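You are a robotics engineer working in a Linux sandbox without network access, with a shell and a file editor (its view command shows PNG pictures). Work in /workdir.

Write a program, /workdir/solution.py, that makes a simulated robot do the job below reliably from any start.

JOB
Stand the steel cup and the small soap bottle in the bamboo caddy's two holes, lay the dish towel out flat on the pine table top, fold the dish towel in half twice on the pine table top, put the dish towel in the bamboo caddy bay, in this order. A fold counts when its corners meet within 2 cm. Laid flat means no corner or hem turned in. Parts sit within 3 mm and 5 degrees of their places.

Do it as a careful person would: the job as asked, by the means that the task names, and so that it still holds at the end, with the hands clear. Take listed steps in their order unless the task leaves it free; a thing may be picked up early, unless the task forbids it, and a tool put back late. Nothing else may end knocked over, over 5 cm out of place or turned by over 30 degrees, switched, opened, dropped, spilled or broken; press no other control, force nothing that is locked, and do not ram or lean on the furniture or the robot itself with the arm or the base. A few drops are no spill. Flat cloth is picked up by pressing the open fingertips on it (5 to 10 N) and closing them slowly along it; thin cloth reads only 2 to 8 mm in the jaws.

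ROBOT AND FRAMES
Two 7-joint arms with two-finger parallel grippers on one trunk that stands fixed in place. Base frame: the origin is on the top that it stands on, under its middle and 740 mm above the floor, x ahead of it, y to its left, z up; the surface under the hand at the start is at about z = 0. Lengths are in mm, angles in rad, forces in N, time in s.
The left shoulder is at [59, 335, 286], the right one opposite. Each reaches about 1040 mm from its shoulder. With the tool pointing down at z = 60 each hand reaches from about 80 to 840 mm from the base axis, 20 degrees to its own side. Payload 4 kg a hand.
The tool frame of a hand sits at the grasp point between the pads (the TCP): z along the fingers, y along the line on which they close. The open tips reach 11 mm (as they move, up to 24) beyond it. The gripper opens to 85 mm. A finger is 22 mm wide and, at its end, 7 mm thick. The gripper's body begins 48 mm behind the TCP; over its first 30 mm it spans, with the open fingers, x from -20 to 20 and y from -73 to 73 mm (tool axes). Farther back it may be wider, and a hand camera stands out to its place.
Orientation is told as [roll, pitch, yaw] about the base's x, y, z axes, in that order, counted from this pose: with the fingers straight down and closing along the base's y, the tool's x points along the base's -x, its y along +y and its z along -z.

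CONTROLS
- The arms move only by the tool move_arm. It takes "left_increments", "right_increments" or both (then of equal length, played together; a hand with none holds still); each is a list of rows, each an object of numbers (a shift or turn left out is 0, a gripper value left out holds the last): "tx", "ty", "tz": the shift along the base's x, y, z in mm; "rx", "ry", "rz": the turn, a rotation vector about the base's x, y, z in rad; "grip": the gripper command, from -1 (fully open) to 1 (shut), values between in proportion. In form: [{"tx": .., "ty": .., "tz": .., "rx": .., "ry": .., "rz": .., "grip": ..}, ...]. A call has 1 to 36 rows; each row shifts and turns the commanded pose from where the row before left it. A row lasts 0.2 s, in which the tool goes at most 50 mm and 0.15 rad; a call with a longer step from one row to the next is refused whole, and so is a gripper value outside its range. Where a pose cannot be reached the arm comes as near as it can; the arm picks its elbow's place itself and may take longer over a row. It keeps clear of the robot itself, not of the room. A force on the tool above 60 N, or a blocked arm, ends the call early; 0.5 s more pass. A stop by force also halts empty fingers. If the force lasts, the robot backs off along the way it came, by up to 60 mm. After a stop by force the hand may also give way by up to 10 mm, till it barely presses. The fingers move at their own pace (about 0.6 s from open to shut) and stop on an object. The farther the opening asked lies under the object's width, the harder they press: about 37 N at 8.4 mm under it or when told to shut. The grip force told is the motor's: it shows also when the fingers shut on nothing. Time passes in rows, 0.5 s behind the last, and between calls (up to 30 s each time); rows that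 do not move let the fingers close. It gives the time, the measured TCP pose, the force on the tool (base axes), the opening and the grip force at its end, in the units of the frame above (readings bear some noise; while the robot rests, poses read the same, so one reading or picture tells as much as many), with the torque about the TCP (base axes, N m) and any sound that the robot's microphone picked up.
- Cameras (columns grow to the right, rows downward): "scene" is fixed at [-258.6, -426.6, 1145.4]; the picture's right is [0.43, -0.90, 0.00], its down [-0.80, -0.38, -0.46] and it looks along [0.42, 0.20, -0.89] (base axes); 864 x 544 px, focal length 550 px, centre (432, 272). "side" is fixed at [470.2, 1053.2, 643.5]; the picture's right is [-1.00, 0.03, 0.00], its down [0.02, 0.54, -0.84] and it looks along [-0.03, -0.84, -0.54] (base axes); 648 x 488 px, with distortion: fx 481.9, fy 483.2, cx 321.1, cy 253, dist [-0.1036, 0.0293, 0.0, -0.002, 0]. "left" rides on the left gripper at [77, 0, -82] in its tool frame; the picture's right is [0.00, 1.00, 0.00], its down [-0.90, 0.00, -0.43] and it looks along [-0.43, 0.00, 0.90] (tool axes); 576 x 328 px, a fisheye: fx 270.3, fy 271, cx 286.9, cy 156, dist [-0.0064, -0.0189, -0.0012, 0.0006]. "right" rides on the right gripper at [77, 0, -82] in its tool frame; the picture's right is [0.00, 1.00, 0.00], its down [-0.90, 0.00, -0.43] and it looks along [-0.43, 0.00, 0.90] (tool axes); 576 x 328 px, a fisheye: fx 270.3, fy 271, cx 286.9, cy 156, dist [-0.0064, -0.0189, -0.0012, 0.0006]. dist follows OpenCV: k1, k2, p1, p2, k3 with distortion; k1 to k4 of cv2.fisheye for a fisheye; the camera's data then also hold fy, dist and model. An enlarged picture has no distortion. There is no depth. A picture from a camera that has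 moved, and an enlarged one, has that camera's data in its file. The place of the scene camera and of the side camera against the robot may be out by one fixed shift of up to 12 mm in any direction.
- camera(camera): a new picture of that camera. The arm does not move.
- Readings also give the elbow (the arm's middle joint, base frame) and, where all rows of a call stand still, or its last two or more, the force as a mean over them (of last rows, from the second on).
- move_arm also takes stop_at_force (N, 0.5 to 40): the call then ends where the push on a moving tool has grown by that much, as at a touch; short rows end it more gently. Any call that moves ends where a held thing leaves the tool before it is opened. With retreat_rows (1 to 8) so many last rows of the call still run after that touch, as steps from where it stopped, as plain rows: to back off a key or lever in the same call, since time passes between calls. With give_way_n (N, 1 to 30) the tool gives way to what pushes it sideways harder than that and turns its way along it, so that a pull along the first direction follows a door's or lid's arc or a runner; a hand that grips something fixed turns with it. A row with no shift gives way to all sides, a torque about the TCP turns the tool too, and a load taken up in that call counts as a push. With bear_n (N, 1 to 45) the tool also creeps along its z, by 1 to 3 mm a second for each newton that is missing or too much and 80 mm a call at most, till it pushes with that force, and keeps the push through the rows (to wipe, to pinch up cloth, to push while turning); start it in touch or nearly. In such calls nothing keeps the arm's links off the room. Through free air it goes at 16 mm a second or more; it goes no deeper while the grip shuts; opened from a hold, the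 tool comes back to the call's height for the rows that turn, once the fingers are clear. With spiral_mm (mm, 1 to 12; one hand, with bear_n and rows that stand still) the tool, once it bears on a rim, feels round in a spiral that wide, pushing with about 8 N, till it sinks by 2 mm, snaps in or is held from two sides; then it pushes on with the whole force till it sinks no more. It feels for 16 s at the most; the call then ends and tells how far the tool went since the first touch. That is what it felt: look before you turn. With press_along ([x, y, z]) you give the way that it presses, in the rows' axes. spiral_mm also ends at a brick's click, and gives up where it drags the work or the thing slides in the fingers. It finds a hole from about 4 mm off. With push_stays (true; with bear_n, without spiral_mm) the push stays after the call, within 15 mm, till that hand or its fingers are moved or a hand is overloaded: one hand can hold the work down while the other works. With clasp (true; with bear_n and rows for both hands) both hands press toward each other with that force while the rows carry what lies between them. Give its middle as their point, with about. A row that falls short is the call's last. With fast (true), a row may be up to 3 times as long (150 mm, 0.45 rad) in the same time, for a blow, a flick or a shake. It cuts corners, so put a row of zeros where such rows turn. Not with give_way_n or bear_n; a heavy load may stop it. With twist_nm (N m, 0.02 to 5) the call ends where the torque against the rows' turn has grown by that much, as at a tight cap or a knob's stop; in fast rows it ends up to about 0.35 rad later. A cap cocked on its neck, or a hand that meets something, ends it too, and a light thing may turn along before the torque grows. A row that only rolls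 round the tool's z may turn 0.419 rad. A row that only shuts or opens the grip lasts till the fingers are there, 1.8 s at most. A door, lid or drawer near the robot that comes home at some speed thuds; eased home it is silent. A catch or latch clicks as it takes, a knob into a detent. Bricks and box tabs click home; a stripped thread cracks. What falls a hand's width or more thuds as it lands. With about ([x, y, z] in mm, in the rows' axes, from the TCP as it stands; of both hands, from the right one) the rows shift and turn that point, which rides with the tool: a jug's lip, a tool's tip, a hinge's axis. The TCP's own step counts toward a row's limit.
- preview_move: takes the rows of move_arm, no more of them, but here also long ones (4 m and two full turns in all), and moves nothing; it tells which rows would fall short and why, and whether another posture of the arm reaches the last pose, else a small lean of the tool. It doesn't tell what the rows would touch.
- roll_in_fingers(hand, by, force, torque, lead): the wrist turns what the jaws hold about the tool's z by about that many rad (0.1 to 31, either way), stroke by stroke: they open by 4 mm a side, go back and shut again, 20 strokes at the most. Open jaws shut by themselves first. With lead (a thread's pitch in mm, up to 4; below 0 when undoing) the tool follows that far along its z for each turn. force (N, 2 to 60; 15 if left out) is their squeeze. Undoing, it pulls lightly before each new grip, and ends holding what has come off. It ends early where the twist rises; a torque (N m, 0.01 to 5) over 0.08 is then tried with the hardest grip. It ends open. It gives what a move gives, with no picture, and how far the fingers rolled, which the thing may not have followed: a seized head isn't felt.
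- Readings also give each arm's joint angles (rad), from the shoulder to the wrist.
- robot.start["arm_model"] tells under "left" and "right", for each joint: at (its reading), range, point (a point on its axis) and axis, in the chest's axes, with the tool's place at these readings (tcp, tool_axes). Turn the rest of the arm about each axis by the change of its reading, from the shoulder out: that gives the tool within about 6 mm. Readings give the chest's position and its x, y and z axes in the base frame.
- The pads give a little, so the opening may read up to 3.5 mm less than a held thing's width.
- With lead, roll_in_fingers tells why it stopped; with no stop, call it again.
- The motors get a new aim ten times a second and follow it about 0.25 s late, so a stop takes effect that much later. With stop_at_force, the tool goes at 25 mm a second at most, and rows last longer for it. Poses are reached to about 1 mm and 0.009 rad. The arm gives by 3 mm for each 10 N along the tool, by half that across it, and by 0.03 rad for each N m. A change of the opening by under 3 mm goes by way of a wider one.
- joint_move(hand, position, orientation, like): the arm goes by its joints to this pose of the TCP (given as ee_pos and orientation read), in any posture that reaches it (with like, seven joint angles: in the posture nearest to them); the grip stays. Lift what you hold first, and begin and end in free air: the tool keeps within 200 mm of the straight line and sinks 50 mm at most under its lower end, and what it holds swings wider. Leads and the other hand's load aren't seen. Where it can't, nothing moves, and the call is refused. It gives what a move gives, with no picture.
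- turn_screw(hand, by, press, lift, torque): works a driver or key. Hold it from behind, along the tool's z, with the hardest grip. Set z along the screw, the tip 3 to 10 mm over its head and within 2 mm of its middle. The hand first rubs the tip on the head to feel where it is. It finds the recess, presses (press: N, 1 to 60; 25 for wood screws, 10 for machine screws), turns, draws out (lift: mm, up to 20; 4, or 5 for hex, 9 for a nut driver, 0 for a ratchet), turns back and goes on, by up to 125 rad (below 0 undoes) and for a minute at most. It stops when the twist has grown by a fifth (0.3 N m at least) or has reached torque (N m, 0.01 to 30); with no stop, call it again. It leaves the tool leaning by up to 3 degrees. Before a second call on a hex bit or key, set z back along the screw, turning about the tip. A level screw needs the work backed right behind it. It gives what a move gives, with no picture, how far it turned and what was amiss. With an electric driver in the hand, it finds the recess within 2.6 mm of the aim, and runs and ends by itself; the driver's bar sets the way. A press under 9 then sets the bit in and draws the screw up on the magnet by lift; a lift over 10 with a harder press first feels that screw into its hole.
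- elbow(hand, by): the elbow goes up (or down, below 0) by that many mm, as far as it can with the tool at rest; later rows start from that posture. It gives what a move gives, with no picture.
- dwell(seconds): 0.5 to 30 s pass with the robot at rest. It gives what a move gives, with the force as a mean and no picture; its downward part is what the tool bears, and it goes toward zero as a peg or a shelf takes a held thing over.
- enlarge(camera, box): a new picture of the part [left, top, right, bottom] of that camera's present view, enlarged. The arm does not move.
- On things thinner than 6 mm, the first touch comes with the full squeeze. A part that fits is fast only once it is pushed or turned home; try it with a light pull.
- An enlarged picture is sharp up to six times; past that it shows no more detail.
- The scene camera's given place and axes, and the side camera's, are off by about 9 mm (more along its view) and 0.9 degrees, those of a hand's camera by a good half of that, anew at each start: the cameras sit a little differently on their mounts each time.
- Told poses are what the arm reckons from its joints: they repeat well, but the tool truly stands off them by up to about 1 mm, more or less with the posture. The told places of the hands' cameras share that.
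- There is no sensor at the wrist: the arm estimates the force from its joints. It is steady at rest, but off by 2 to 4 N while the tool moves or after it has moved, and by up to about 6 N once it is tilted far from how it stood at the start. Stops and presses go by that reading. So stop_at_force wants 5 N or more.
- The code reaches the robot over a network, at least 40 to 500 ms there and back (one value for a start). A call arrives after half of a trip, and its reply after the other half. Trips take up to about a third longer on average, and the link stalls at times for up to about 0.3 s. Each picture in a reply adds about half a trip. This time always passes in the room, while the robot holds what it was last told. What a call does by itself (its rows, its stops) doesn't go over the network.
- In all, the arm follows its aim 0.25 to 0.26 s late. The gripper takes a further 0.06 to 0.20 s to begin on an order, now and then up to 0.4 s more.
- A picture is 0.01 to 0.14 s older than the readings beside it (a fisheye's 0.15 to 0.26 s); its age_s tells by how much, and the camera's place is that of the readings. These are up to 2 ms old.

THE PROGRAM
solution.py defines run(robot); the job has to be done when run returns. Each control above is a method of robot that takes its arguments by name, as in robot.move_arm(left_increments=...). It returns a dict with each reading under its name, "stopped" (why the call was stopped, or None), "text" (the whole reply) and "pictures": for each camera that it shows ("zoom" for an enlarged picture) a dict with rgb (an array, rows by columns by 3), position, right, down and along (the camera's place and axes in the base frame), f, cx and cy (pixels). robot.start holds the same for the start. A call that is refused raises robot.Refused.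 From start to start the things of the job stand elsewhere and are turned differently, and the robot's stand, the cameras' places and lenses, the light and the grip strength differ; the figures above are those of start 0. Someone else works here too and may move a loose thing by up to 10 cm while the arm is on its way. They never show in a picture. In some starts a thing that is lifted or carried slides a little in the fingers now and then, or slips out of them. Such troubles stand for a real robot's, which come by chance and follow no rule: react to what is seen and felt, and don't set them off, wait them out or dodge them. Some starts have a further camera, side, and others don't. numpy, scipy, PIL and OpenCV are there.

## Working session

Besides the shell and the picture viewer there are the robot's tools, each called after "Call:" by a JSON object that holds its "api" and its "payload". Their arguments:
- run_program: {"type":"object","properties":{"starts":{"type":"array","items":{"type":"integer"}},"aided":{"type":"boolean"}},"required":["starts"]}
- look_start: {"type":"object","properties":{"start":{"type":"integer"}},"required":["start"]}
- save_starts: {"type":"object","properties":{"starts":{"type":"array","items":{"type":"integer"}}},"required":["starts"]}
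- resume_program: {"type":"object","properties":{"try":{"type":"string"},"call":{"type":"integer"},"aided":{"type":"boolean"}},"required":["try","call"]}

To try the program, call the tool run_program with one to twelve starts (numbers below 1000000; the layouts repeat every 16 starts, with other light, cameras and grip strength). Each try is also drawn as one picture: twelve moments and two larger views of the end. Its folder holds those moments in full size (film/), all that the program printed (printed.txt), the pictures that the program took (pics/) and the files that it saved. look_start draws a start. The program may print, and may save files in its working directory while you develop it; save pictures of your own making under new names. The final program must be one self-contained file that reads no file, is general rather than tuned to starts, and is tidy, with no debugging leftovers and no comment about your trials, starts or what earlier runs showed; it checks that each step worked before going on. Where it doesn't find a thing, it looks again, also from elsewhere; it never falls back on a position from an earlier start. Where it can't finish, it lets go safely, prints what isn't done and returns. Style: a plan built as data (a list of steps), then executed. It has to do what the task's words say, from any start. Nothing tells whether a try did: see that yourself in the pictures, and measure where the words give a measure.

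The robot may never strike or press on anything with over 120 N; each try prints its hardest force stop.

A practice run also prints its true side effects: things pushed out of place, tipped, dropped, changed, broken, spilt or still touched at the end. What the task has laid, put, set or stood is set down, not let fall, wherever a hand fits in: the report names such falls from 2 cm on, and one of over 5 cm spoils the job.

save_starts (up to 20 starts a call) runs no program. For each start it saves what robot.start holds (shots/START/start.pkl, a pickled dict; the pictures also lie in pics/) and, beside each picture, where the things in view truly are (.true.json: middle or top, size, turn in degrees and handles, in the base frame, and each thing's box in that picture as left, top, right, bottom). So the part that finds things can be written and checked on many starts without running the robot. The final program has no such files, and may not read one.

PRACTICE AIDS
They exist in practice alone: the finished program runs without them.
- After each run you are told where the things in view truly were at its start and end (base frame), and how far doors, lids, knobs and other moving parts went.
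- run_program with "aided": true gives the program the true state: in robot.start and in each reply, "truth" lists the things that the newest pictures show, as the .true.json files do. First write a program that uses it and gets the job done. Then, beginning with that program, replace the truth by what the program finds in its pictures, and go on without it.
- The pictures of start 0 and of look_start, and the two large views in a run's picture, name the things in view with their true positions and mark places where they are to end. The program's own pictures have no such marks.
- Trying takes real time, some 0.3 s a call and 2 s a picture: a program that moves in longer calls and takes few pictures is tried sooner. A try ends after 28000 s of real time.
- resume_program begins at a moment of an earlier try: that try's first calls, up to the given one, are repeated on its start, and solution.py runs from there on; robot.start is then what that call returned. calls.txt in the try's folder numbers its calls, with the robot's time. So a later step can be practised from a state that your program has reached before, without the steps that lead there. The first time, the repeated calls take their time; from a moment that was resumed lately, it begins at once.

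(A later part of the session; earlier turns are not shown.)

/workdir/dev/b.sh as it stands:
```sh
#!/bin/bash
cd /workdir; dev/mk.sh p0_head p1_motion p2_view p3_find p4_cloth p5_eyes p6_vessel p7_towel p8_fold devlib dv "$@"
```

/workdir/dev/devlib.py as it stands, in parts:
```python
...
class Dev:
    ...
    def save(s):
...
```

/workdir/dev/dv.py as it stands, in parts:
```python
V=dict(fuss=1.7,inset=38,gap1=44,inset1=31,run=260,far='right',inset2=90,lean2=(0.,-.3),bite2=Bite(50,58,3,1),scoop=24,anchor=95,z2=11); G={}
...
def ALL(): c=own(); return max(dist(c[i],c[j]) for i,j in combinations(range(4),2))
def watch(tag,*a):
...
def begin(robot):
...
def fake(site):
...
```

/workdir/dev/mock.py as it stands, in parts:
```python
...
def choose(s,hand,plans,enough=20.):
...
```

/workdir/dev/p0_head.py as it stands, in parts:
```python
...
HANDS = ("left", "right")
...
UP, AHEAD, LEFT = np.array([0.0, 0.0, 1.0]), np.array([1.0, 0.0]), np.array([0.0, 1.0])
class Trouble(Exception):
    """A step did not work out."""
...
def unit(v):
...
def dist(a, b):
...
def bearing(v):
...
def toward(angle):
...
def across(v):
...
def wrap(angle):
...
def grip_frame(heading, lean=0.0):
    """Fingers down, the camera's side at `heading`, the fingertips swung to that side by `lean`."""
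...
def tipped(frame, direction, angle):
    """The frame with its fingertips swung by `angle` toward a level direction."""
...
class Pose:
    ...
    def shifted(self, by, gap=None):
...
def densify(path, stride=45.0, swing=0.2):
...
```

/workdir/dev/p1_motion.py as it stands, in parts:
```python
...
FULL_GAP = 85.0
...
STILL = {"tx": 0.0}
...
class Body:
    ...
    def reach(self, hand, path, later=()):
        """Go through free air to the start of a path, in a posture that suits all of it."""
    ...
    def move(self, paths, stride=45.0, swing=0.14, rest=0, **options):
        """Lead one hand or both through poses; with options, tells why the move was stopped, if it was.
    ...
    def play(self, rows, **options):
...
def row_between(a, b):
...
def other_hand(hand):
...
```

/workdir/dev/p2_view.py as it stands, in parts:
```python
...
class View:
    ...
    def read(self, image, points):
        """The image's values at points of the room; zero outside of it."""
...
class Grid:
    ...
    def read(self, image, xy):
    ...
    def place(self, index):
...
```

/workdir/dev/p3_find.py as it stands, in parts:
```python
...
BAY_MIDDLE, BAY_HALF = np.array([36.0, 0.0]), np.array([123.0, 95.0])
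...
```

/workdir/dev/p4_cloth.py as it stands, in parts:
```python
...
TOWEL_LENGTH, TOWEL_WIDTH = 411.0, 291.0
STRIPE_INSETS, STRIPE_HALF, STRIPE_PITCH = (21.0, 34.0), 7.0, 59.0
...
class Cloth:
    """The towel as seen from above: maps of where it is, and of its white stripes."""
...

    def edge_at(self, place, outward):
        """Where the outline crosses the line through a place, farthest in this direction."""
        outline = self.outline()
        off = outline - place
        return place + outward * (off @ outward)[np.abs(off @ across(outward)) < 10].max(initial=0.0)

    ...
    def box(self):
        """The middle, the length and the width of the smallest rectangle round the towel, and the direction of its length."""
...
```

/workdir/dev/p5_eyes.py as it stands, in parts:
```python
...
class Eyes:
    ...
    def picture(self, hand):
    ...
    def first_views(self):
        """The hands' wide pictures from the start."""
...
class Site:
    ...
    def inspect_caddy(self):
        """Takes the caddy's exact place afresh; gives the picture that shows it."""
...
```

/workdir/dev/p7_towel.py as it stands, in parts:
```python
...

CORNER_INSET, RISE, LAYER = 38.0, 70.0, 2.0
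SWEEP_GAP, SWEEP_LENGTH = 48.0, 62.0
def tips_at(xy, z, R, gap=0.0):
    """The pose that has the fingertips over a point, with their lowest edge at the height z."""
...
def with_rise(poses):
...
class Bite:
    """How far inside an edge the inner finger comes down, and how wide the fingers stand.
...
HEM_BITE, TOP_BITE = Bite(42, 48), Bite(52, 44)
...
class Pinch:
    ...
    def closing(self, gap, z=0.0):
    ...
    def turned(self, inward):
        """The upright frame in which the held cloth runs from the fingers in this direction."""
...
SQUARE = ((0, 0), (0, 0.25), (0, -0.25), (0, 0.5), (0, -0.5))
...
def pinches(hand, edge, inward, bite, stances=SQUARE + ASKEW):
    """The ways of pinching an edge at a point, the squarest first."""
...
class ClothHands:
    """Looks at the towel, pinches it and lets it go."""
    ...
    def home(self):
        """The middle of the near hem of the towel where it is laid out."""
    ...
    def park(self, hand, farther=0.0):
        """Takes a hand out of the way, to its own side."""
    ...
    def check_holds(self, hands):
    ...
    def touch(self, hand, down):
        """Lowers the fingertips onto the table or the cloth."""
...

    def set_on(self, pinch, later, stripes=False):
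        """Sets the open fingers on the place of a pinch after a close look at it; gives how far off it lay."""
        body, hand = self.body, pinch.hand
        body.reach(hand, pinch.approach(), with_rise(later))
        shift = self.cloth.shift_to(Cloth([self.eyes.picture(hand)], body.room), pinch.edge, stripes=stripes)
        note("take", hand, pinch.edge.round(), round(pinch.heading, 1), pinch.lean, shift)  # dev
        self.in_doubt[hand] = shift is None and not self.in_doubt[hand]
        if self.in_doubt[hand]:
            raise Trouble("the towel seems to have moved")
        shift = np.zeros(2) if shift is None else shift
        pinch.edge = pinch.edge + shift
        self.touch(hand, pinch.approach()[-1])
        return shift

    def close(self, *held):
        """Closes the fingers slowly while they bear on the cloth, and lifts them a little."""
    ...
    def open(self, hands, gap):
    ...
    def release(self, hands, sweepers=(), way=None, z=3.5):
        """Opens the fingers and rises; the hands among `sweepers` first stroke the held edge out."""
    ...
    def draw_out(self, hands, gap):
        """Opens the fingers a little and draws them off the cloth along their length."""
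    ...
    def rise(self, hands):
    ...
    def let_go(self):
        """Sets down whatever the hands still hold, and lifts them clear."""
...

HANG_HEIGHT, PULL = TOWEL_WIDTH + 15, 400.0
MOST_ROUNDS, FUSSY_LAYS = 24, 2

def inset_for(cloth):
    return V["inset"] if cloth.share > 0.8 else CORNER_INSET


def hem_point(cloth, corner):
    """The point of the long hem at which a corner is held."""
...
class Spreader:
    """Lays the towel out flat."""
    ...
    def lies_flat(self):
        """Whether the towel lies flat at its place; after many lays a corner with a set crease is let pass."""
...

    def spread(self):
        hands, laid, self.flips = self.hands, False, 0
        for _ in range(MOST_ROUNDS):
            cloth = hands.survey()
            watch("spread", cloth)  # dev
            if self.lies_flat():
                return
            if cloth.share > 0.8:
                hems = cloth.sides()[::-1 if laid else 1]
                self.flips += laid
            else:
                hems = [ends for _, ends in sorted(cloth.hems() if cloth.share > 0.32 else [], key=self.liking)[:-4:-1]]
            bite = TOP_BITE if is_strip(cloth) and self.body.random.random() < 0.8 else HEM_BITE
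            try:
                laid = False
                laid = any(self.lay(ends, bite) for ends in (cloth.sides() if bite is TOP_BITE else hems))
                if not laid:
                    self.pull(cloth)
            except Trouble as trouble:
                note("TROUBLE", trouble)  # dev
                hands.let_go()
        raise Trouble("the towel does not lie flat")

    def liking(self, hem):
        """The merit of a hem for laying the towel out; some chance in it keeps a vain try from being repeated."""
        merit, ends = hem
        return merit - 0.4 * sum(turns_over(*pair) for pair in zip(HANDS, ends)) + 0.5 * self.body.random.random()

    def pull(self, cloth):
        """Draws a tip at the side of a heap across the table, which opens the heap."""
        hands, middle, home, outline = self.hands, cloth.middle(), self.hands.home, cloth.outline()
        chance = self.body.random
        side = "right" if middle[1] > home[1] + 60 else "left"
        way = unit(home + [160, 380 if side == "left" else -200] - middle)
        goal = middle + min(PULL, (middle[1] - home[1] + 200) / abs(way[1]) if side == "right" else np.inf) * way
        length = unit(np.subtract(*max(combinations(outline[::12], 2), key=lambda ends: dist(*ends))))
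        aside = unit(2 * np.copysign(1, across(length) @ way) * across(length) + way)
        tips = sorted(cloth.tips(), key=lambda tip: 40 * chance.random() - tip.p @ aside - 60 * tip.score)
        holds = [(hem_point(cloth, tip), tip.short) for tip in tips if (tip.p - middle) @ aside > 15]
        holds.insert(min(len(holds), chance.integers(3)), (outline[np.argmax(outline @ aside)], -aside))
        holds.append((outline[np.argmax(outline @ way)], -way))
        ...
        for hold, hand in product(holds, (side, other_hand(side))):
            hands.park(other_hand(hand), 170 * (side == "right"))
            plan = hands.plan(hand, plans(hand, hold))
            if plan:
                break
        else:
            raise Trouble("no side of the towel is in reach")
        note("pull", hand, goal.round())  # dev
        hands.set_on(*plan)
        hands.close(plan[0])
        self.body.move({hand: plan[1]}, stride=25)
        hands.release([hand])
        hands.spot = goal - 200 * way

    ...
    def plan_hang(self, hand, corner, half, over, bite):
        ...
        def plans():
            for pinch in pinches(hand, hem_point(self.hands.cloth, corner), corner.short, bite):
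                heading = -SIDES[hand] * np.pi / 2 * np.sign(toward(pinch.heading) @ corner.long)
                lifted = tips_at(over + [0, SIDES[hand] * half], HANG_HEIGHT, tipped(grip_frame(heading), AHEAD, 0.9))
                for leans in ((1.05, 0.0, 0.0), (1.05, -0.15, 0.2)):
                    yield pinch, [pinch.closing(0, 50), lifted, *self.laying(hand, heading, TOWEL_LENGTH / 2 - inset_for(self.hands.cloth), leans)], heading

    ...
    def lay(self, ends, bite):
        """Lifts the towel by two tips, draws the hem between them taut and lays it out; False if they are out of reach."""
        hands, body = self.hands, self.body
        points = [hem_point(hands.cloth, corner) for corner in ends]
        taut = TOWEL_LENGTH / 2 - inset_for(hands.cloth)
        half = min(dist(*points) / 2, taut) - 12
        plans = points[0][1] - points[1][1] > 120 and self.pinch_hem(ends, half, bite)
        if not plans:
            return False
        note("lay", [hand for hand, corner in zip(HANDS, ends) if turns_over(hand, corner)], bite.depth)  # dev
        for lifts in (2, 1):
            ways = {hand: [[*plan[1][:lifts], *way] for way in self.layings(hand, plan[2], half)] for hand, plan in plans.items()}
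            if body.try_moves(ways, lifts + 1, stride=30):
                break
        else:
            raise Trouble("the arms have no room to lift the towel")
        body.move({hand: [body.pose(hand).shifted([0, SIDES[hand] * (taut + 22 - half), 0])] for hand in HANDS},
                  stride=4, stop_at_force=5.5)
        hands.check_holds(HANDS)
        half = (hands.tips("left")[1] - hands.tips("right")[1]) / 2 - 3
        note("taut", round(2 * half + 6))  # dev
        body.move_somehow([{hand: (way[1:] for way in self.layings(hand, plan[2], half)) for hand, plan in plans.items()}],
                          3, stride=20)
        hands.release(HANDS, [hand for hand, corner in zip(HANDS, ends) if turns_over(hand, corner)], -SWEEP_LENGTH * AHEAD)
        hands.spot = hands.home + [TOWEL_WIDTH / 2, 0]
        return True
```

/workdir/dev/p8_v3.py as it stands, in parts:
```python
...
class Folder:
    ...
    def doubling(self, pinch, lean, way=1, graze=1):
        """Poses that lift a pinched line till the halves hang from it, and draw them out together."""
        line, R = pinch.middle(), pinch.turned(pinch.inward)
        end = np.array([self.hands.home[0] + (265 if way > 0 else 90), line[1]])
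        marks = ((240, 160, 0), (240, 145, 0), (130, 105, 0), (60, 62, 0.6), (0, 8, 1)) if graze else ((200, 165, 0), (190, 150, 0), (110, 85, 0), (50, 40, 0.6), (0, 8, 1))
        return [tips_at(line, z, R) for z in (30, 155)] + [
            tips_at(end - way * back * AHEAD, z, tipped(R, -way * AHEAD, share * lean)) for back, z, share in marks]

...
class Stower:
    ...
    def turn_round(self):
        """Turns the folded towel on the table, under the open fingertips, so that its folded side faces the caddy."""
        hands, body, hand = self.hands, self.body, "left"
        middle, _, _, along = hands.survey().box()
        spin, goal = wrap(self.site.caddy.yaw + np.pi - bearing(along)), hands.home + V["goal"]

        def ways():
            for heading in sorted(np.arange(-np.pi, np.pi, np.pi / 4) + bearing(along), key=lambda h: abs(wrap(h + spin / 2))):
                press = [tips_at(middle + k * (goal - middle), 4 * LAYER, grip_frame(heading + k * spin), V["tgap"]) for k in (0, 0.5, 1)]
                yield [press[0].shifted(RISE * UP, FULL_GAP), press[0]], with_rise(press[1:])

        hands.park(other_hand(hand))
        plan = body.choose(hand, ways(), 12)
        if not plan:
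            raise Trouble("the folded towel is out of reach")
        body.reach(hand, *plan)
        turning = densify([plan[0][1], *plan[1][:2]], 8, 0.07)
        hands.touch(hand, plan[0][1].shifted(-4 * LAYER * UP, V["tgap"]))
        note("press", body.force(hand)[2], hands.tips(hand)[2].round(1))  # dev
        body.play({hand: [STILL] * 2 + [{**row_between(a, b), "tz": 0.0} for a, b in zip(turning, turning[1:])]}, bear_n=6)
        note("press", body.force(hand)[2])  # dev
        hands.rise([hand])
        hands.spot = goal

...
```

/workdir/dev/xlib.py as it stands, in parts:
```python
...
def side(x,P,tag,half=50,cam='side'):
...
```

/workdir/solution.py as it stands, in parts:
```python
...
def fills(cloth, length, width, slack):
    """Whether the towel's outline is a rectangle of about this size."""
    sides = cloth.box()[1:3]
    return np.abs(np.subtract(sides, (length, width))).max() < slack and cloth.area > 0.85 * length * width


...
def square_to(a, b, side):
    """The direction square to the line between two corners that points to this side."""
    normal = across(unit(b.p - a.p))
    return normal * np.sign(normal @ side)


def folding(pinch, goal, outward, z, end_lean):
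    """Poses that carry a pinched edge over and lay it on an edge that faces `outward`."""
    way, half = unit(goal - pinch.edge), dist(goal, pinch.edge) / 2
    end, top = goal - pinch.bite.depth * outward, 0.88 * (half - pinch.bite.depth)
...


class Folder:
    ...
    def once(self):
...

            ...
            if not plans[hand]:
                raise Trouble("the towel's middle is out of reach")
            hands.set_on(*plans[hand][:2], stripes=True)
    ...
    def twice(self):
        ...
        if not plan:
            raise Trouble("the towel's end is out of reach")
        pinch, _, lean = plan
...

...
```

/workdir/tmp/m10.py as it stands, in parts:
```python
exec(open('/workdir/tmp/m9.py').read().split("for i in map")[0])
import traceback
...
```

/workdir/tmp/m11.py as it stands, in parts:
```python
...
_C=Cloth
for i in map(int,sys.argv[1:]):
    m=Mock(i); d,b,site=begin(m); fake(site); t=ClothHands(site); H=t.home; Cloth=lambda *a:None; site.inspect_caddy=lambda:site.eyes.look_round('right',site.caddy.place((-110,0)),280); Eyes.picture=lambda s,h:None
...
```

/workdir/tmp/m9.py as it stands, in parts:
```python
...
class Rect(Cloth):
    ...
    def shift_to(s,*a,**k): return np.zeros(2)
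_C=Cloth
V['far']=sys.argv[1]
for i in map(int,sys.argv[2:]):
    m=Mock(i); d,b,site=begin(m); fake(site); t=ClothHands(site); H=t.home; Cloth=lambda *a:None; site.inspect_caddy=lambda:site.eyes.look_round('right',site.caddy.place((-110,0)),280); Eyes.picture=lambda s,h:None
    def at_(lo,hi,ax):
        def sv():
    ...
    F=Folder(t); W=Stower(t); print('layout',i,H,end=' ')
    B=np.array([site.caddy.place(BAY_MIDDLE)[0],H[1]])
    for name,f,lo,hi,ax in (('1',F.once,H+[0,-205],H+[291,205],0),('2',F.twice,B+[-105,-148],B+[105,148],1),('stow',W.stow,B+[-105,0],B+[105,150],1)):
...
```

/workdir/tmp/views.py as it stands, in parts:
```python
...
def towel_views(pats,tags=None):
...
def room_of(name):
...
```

View /workdir/tmp/a.png

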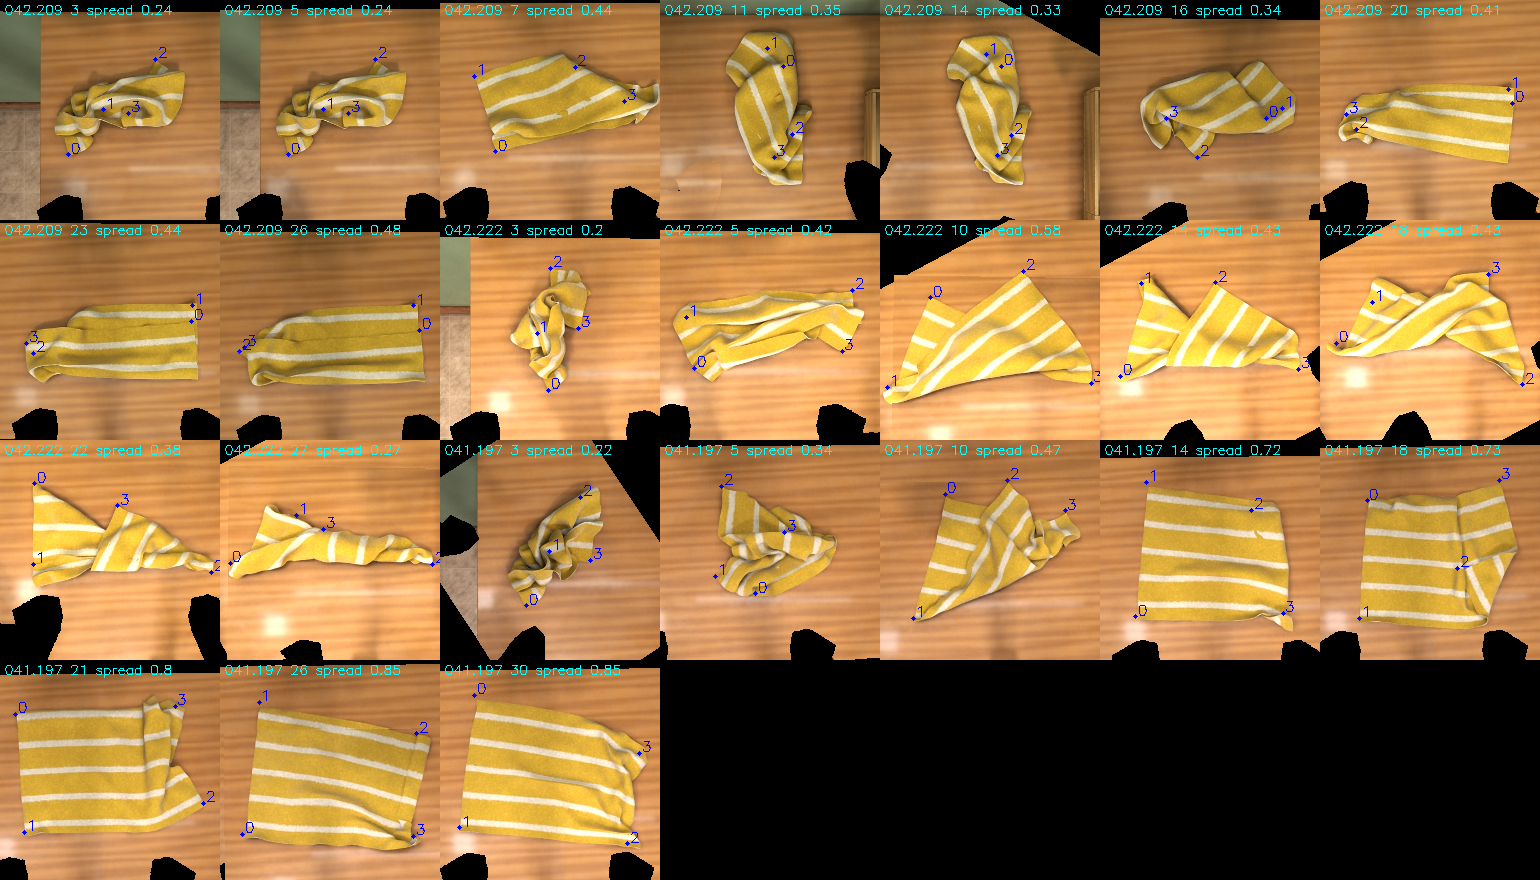

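```bash
cd /workdir && cp dev/p8_fold.py dev/p8_v4.py && cat > dev/p8_fold.py <<'E'
# ---------------------------------------------------------------- folding the towel

SPINE_INSET, END_INSET = 31.0, 74.0
SPINE_BITE, END_BITE = Bite(22, 44), Bite(50, 58, 3, 1)
DOUBLING = ((240, 160), (240, 145), (130, 105), (60, 62), (0, 8))


def fills(cloth, length, width, slack):
    """Whether the towel's outline is a rectangle of about this size."""
    sides = cloth.box()[1:3]
    return np.abs(np.subtract(sides, (length, width))).max() < slack and cloth.area > 0.85 * length * width


def is_strip(cloth):
    return fills(cloth, TOWEL_LENGTH + 8, TOWEL_WIDTH / 2 + 8, 28)


def is_packet(cloth):
    return fills(cloth, TOWEL_LENGTH / 2 + 8, TOWEL_WIDTH / 2 + 8, 24)


def square_to(a, b, side):
    """The direction square to the line between two corners that points to this side."""
    normal = across(unit(b.p - a.p))
    return normal * np.sign(normal @ side)


def folding(pinch, goal, outward, lean):
    """Poses that carry a pinched edge over and lay it on an edge that faces `outward`."""
    way, half = unit(goal - pinch.edge), dist(goal, pinch.edge) / 2
    end, top = goal - pinch.bite.depth * outward, 0.88 * (half - pinch.bite.depth)
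    marks = ((pinch.middle() + 8 * way, 22, 0), (goal - half * way, top, 0.5), (end - 45 * way, 64, 0.9),
             (end - 14 * way, 34, 1), (end, 14, 1))
    return [tips_at(xy, height, tipped(pinch.turned(share * outward + (1 - share) * pinch.inward), way, share * lean))
            for xy, height, share in marks]


class Folder:
    """Folds the towel along its length by hanging it from its middle line, then lays the right end on the left one."""

    def __init__(self, hands):
        self.hands, self.body = hands, hands.body

    def pinch_spine(self, doubling):
        """Pinches both ends of the towel's middle line; gives the poses by which each hand is to double it."""
        hands = self.hands
        ends = hands.survey().spine(SPINE_INSET)
        ahead, plans = across(unit(ends[1] - ends[0])), {}
        hands.park("left")
        for hand, end in zip(HANDS, ends):
            plans[hand] = hands.plan(hand, ((pinch, doubling(pinch)) for pinch in pinches(hand, end, ahead, SPINE_BITE, SQUARE)))
            if not plans[hand]:
                raise Trouble("the towel's middle is out of reach")
            hands.set_on(*plans[hand], stripes=True)
        hands.close(*(pinch for pinch, _ in plans.values()))
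        return {hand: doubling(pinch) for hand, (pinch, _) in plans.items()}

    def doubling(self, pinch):
        """Poses that lift a pinched line till the halves hang from it, and draw them out together."""
        line, R = pinch.middle(), grip_frame(pinch.heading, pinch.lean)
        end = np.array([self.hands.home[0] + 265, line[1]])
        return [tips_at(line, z, R) for z in (30, 155)] + [tips_at(end - back * AHEAD, z, R) for back, z in DOUBLING]

    def once(self):
        hands, body = self.hands, self.body
        paths = self.pinch_spine(self.doubling)
        watch("grip1", "left")  # dev
        body.move({hand: path[1:3] for hand, path in paths.items()}, stride=20, rest=2)
        hands.check_holds(HANDS)
        body.move({hand: path[3:] for hand, path in paths.items()}, stride=14, rest=1)
        hands.spot = hands.home + [200, 0]
        hands.draw_out(HANDS, 24)

    def twice(self):
        hands, body, hand = self.hands, self.body, "left"
        cloth = hands.survey()
        left, right = zip(*cloth.sides())
        inward, outward = square_to(*right, LEFT), square_to(*left, LEFT)
        edge, goal = (cloth.edge_at(hems.p + V["inset2"] * unit(fold.p - hems.p) - 20 * out, out)
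                      for (hems, fold), out in ((right, -inward), (left, outward)))
        hands.park(other_hand(hand), 130)
        plan = hands.plan(hand, ((pinch, folding(pinch, goal, outward, lean), lean)
                                 for lean, pinch in product((0.0, -0.3), pinches(hand, edge, inward, END_BITE))))
        if not plan:
            raise Trouble("the towel's end is out of reach")
        pinch, _, lean = plan
        shift = hands.set_on(*plan[:2])
        hands.close(pinch)
        watch("grip2", hand)  # dev
        body.move({hand: folding(pinch, goal + shift, outward, lean)[:3]}, stride=16, rest=2)
        slid = cloth.shift_to(Cloth([hands.eyes.picture(hand)], body.room), goal, 90, 34)
        watch("mid", hand, slid, shift.round())  # dev
        goal = goal + (shift if slid is None or not slid.any() else slid)
        body.move({hand: folding(pinch, goal, outward, lean)[3:]}, stride=14, rest=1)
        watch("land2", hand)  # dev
        hands.spot = goal - TOWEL_LENGTH / 4 * outward
        hands.release([hand], [hand], (END_BITE.depth + 18) * outward, 11)


# ---------------------------------------------------------------- putting the towel in the bay

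TWIST_GAP = 80.0
INTO_BAY = ((190, 56), (90, 62), (20, 56), (-32, 16))


class Stower:
    """Turns the folded towel to lie like the bay, takes it by its folded side and draws it over the caddy's rim."""

    def __init__(self, hands):
        self.hands, self.body, self.site = hands, hands.body, hands.site

    def turn_round(self):
        """Turns the folded towel on the table, under the open fingertips, so that its folded side faces the caddy."""
        hands, body, hand = self.hands, self.body, "left"
        middle, _, _, along = hands.survey().box()
        caddy = self.site.caddy
        spin, goal = wrap(caddy.yaw + np.pi - bearing(along)), caddy.place(BAY_MIDDLE + [0, 400])

        def ways():
            for heading in sorted(np.arange(-np.pi, np.pi, np.pi / 4) + bearing(along), key=lambda h: abs(wrap(h + spin / 2))):
                press = [tips_at(middle + k * (goal - middle), 4 * LAYER, grip_frame(heading + k * spin), TWIST_GAP)
                         for k in (0, 0.5, 1)]
                yield [press[0].shifted(RISE * UP, FULL_GAP), press[0]], with_rise(press[1:])

        hands.park(other_hand(hand))
        plan = body.choose(hand, ways(), 12)
        if not plan:
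            raise Trouble("the folded towel is out of reach")
        body.reach(hand, *plan)
        turning = densify([plan[0][1], *plan[1][:2]], 8, 0.07)
        hands.touch(hand, plan[0][1].shifted(-4 * LAYER * UP, TWIST_GAP))
        body.play({hand: [STILL] * 2 + [{**row_between(a, b), "tz": 0.0} for a, b in zip(turning, turning[1:])]}, bear_n=6)
        hands.spot = goal
        hands.rise([hand])

    def drawing(self, pinch):
        """Poses that take the pinched side over the rim and lay it down in the bay."""
        caddy = self.site.caddy
        back = across(toward(caddy.yaw))
        R = tipped(pinch.turned(back), back, V["tilt3"])
        return [pinch.closing(0, 24)] + [tips_at(caddy.place(BAY_MIDDLE + [0, v]), z, R) for v, z in INTO_BAY]

    def stow(self):
        hands, body, hand = self.hands, self.body, "right"
        hands.park("left")
        self.site.inspect_caddy()
        cloth = hands.survey()
        middle, _, _, along = cloth.box()
        inward = across(along * np.sign(along @ AHEAD))
        body.target = "caddy"
        hands.park("left")
        plan = hands.plan(hand, ((pinch, self.drawing(pinch))
                                 for pinch in pinches(hand, cloth.edge_at(middle, -inward), inward, V["bite3"], SQUARE[:3])))
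        if not plan:
            raise Trouble("the folded towel is out of reach")
        hands.set_on(*plan)
        hands.close(plan[0])
        watch("grip3", hand)  # dev
        path = self.drawing(plan[0])
        body.move({hand: path[:3]}, stride=12)
        watch("rim", hand)  # dev
        hands.check_holds([hand])
        body.move({hand: path[3:]}, stride=9, rest=1)
        watch("in", hand)  # dev
        hands.spot = self.site.caddy.place(BAY_MIDDLE)
        hands.draw_out([hand], 40)
        body.target = None
E
python3 - <<'E'
import re
s=open('/workdir/dev/p7_towel.py').read()
s=s.replace('''def inset_for(cloth):
    return V["inset"] if cloth.share > 0.8 else CORNER_INSET


''','').replace("inset_for(cloth)","CORNER_INSET").replace("inset_for(self.hands.cloth)","CORNER_INSET").replace("        taut = TOWEL_LENGTH / 2 - inset_for(hands.cloth)\n","")
s=s.replace("half = min(dist(*points) / 2, taut) - 12","half = min(dist(*points) / 2, HALF_HEM) - 12").replace("(taut + 22 - half)","(HALF_HEM + 22 - half)").replace("TOWEL_LENGTH / 2 - CORNER_INSET, leans","HALF_HEM, leans")
s=s.replace("HANG_HEIGHT, PULL = TOWEL_WIDTH + 15, 400.0","HANG_HEIGHT, HALF_HEM, PULL = TOWEL_WIDTH + 15, TOWEL_LENGTH / 2 - CORNER_INSET, 400.0")
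s=s.replace("def set_on(self, pinch, later, stripes=False):","def set_on(self, pinch, later, stripes=False, doubting=True):").replace("self.in_doubt[hand] = shift is None and not self.in_doubt[hand]","self.in_doubt[hand] = doubting and shift is None and not self.in_doubt[hand]")
s=s.replace("        hands.set_on(*plan)\n        hands.close(plan[0])\n        self.body.move({hand: plan[1]}, stride=25)","        hands.set_on(*plan, doubting=False)\n        hands.close(plan[0])\n        self.body.move({hand: plan[1]}, stride=25)")
a=s.index("    def spread(self):"); b=s.index("    def liking(")
s=s[:a]+'''    def spread(self):
        """Lays the towel out by the ends of a hem, again and again; where that gets no further, pulls at it."""
        hands, laid, best, vain, self.flips = self.hands, False, 0.0, 0, 0
        for _ in range(MOST_ROUNDS):
            cloth = hands.survey()
            watch("spread", cloth)  # dev
            if self.lies_flat():
                return
            vain = vain + 1 if cloth.share < min(best + 0.04, 0.92) else 0
            best = max(best, cloth.share)
            if cloth.share < 0.32 or vain > (cloth.share > 0.6):
                hems, best = [], 0.0
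            elif cloth.share > 0.8:
                hems = cloth.sides()[::-1 if laid else 1]
                self.flips += laid
            else:
                hems = [ends for _, ends in sorted(cloth.hems(), key=self.liking)[:-4:-1]]
            bite = TOP_BITE if hems and is_strip(cloth) and self.body.random.random() < 0.8 else HEM_BITE
            try:
                laid = False
                laid = any(self.lay(ends, bite) for ends in (cloth.sides() if bite is TOP_BITE else hems))
                if not laid:
                    self.pull(cloth)
            except Trouble as trouble:
                note("TROUBLE", trouble)  # dev
                best -= 0.05
                hands.let_go()
        raise Trouble("the towel does not lie flat")

    def uncurl(self):
        """Pinches the near corners once more, which bends back the curl that the laying has left in them."""
        hands, plans = self.hands, {}
        cloth = hands.survey()
        hands.park("left")
        for hand, corner in zip(HANDS, cloth.sides()[0]):
            plans[hand] = hands.plan(hand, ((pinch, [pinch.closing(0, 12)])
                                            for pinch in pinches(hand, hem_point(cloth, corner), corner.short, HEM_BITE)))
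            if not plans[hand]:
                raise Trouble("the towel's corners are out of reach")
            hands.set_on(*plans[hand])
        hands.close(*(pinch for pinch, _ in plans.values()))
        self.body.move({hand: [pinch.closing(0, 6)] for hand, (pinch, _) in plans.items()}, rest=1)
        hands.release(HANDS)

'''+s[b:]
open('/workdir/dev/p7_towel.py','w').write(s)
s=open('/workdir/dev/p4_cloth.py').read()
s=s.replace('''    def edge_at(self, place, outward):''','''    def spine(self, inset):
        """The points at which the flat towel's middle line is `inset` from its ends; it runs along a stripe's edge."""
        ends = [(a.p + b.p) / 2 for a, b in zip(*self.sides())]
        along = unit(ends[1] - ends[0])
        ahead, u, v = across(along), np.arange(-18, 19, 3.0), np.arange(-29, 30.0)

        def stripe_from(place):
            white = self.grid.read(self.white, place + u[:, None, None] * along + v[:, None] * ahead).mean(axis=0)
            return np.angle(white @ np.exp(2j * np.pi * v / STRIPE_PITCH)) * STRIPE_PITCH / (2 * np.pi)

        middle = np.mean([self.edge_at(np.mean(ends, axis=0), way) for way in (ahead, -ahead)], axis=0)
        beside = np.copysign(np.ptp(STRIPE_INSETS) / 2, stripe_from(middle))
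        note("spine", np.round([stripe_from(p) for p in (middle, ends[0] + inset * along, ends[1] - inset * along)], 1))  # dev
        return [p + (stripe_from(p) - beside) * ahead for p in (ends[0] + inset * along, ends[1] - inset * along)]

    def edge_at(self, place, outward):''')
open('/workdir/dev/p4_cloth.py','w').write(s)
s=open('/workdir/dev/dv.py').read()
s=re.sub(r"V=dict\(.*?\); G=\{\}","V=dict(fuss=1.7,inset2=74,bite3=Bite(46,54,3,1),tilt3=0.); G={}",s,count=1)
open('/workdir/dev/dv.py','w').write(s)
s=open('/workdir/tmp/m9.py').read()
a=s.index("    B=np.array("); b=s.index("        at_(lo,hi,ax)")
s=s[:a]+"    B=site.caddy.place(BAY_MIDDLE+[0,400])\n    for name,f,lo,hi,ax in (('u',Spreader(t).uncurl,H+[0,-205],H+[291,205],0),('1',F.once,H+[0,-205],H+[291,205],0),('2',F.twice,H+[125,-205],H+[275,205],0),('turn',W.turn_round,H+[125,0],H+[275,210],0),('stow',W.stow,B+[-105,-75],B+[105,75],1)):\n"+s[b:]
s=s.replace("V['far']=sys.argv[1]\nfor i in map(int,sys.argv[2:]):","for i in map(int,sys.argv[1:]):")
open('/workdir/tmp/m9.py','w').write(s)
E
cat > dev/e35.py <<'E'
def run(robot):
    d,b,site=begin(robot); fake(site); t=ClothHands(site); S,F,W=Spreader(t),Folder(t),Stower(t); ch=G['ch']
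    def attempt(f,n,*a):
        for k in range(n):
            try: f(*a); return True
            except Trouble as e: note('TROUBLE',f.__name__,e); t.let_go()
    try:
        G['eyes'].first_views(); _s=t.survey; cap=[370]
        def survey(*a):
            if d.t>cap[0]: raise TimeoutError
            return _s(*a)
        t.survey=survey
        V.update(iron=ch(0,1,1),inset2=ch(62,76),bite3=ch(Bite(36,44,3,1),Bite(48,56,3,1)),tilt3=ch(0.,.4)); note({k:V[k] for k in 'iron inset2 bite3 tilt3'.split()})
        if attempt(S.spread,1):
            cap[0]=9999
            if V['iron']: attempt(S.uncurl,1); watch('spread',t.survey())
            if attempt(F.once,2):
                watch('fold1',t.survey())
                if is_strip(t.survey()) and attempt(F.twice,2):
                    watch('fold2',t.survey())
                    if ALL()<60 and d.t<470 and attempt(W.turn_round,1):
                        watch('turned',t.survey())
                        if attempt(W.stow,1): watch('stow',t.survey())
    except (Trouble,TimeoutError) as e: note('END',e)
    finally: d.save()
E
dev/b.sh e35; (python3 tmp/m9.py 0 1 4 7 > tmp/a.txt 2>&1 &) ; python3 tmp/m9.py 9 12 14 2>&1 | cut -c1-220; cat > tmp/sp.py <<'E'
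exec(open('/workdir/tmp/views.py').read())
def note(*a): print(*a,end=' ')
for n,v,w in towel_views(['041_*','042_*'],['spread']):
    if w['lies_open']<.98 or v.position[2]<300: continue
    cl=Cloth([v],room_of(n)); c=np.array(w['own_corners'])[:,:2]
    e=cl.spine(31); m=sorted([(c[0]+c[1])/2,(c[2]+c[3])/2],key=lambda p:-p[1]); a=unit(m[1]-m[0])
    print(n[4:],np.round([(p-q)@across(a) for p,q in zip(e,m)],1),round((np.mean(e,0)-w['centre'][:2])@across(a),1))
E
python3 tmp/sp.py | head -30; sleep 20; cut -c1-220 tmp/a.txt
```

```text
built
layout 9 [317.   0.] u None 45 5 | 1 None 45 2 | 2 None 43 3 | turn None 31 4 | stow None 75 10 | 
layout 12 [320.  123.5] u None 48 6 | 1 None 41 1 | 2 None 43 3 | turn None 38 6 | stow None 41 1 | 
layout 14 [320.   73.5] u None 37 2 | 1 None 49 3 | 2 None 38 2 | turn None 22 2 | stow None 42 1 | 
spine [4.4 6.9 9.4] start192 17 [1.8 2.9] -2.6
spine [5.6 0.5 0.1] start192 33 [9.3 1.7] -1.1
spine [6.2 1.9 2.6] start193 26 [ 7.  -2.6] -3.4
spine [-7.1 -9.3 -9.4] start194 13 [-7.7  0.2] -3.0
spine [-6.3 -7.7 -7.7] start194 32 [-9.6 -2.4] -2.3
spine [-7.  -9.2 -5.6] start195 14 [1.8 6.2] 2.5
spine [-6.8 -7.  -8.5] start196 13 [-5.1  1.9] -1.3
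spine [ 5.   4.1 10.5] start196 33 [-1.6  0.2] -5.5
spine [ -7.7  -6.9 -10.3] start198 23 [-10.9  -3.3] -4.1
spine [ -6.3  -7.6 -10.9] start200 12 [-8. -2.] -4.2
spine [-6.  -7.3 -7.8] start201 21 [-1.5 -2.3] -2.4
spine [-7.1 -7.7 -2.3] start202 15 [-6.6  1.5] -0.3
spine [5.4 1.1 1.2] start202 19 [ 5.7 -3.7] -0.9
spine [-7.7 -6.2 -7. ] start202 23 [-5.7  1. ] -0.5
spine [5.2 2.6 5.1] start202 27 [ 8.6 -4.5] -0.5
spine [ 4.5 -0.8  3.7] start204 10 [ -4.5 -12.8] -1.4
spine [-7.1 -9.2 -7.9] start204 14 [0.6 0.5] -2.3
spine [6.5 5.1 4.7] start206 17 [2.7 1.6] 0.6
spine [7.4 5.9 3.8] start206 39 [4.  1.7] 0.4
spine [ -5.5 -10.1 -10. ] start210 14 [-5.7 -0. ] -1.6
spine [ -5.8 -10.4  -9.1] start211 12 [-10.8  -2.9] -3.0
spine [-5.9 -7.9 -7.3] start212 14 [-3.4 -0.7] -2.3
spine [-7.1 -4.3 -9.5] start213 14 [2.6 2.1] -1.1
spine [4.2 2.1 5.5] start214 10 [15.1  2. ] -1.0
spine [-7.  -9.6 -9.7] start214 14 [-3.4  0.1] 0.1
spine [ -7.5 -10.4  -8.2] start216 13 [-2.6  1.3] -0.7
spine [-7.1 -6.7 -6.7] start218 9 [-0.9  1.5] 0.8
spine [-5.9 -8.6 -9. ] start219 12 [-4.4  0.4] -2.8
spine [-5.4 -8.6 -9.5] start219 21 [-4.3  0.3] -4.0
spine [-14.6  -8.6  -5.8] start220 14 [-13.    4.8] -3.6
layout 0 [320.   23.5] u None 42 4 | 1 None 39 0 | 2 None 38 2 | turn None 22 2 | stow None 49 3 | 
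layout 1 [320.   0.] u None 37 2 | 1 None 39 0 | 2 None 32 0 | turn None 19 1 | stow None 48 3 | 
layout 4 [317.  123.5] u None 38 3 | 1 None 41 1 | 2 None 43 3 | turn None 46 8 | 
  right merit -0 miss 0.0 room -0 at [ 394. -277.   40.] ball 3 [ 265. -170.  616.] slack 158 j4 at [ 394. -277.   40.] own 13 mast 155 other 205 q0 [ 1.1  1.   0.8  1.2 -0.8  1.4 -0.3]
  right merit -1 miss 0.0 room -1 at [ 394. -277.   40.] ball 3 [ 265. -171.  617.] slack 158 j4 at [ 394. -277.   40.] own 14 mast 39 other 227 q0 [ 1.7  0.8  1.   1.7 -0.7  0.8 -0.4]
stow TROUBLE the folded towel is out of reach

layout 7 [267.   23.5] u None 43 5 | 1 None 60 6 | 2 None 53 6 | turn None 50 9 | stow None 71 9 | 
```

```bash
cd /workdir; ls; wc -l p*.py dev/*.py 2>/dev/null | tail -60; ls runs | tail -5
```

```text
dev
pics
runs
shots
solution.py
start0
tmp
    18 dev/e13.py
    13 dev/e14.py
    10 dev/e15.py
    19 dev/e16.py
    16 dev/e17.py
    12 dev/e18.py
    31 dev/e19.py
    26 dev/e2.py
    13 dev/e20.py
    31 dev/e21.py
     6 dev/e22.py
     6 dev/e23.py
    45 dev/e24.py
   146 dev/e25.py
     8 dev/e26.py
    29 dev/e27.py
    21 dev/e28.py
    33 dev/e29.py
    20 dev/e3.py
    22 dev/e30.py
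     6 dev/e31.py
    24 dev/e32.py
    31 dev/e33.py
    38 dev/e34.py
    25 dev/e35.py
    48 dev/e4.py
    36 dev/e5.py
    21 dev/e6.py
    12 dev/e7.py
    18 dev/e8.py
    88 dev/e9.py
    21 dev/elib.py
    53 dev/mock.py
    16 dev/mont.py
    94 dev/nip.py
    51 dev/nip2.py
   102 dev/p0_head.py
   411 dev/p1_motion.py
   392 dev/p1_v1.py
   216 dev/p2_view.py
   161 dev/p3_find.py
   176 dev/p4_cloth.py
   157 dev/p4_old.py
   148 dev/p5_eyes.py
   157 dev/p6_vessel.py
   287 dev/p7_old.py
   427 dev/p7_towel.py
   459 dev/p7_v2.py
   559 dev/p7_v3.py
   382 dev/p7_v4.py
   386 dev/p7_v5.py
   408 dev/p7_v6.py
   421 dev/p7_v7.py
   167 dev/p8_fold.py
   188 dev/p8_v1.py
   187 dev/p8_v2.py
   262 dev/p8_v3.py
   203 dev/p8_v4.py
    78 dev/xlib.py
  7662 total
042_start216
042_start218
042_start219
042_start220
042_start222
```

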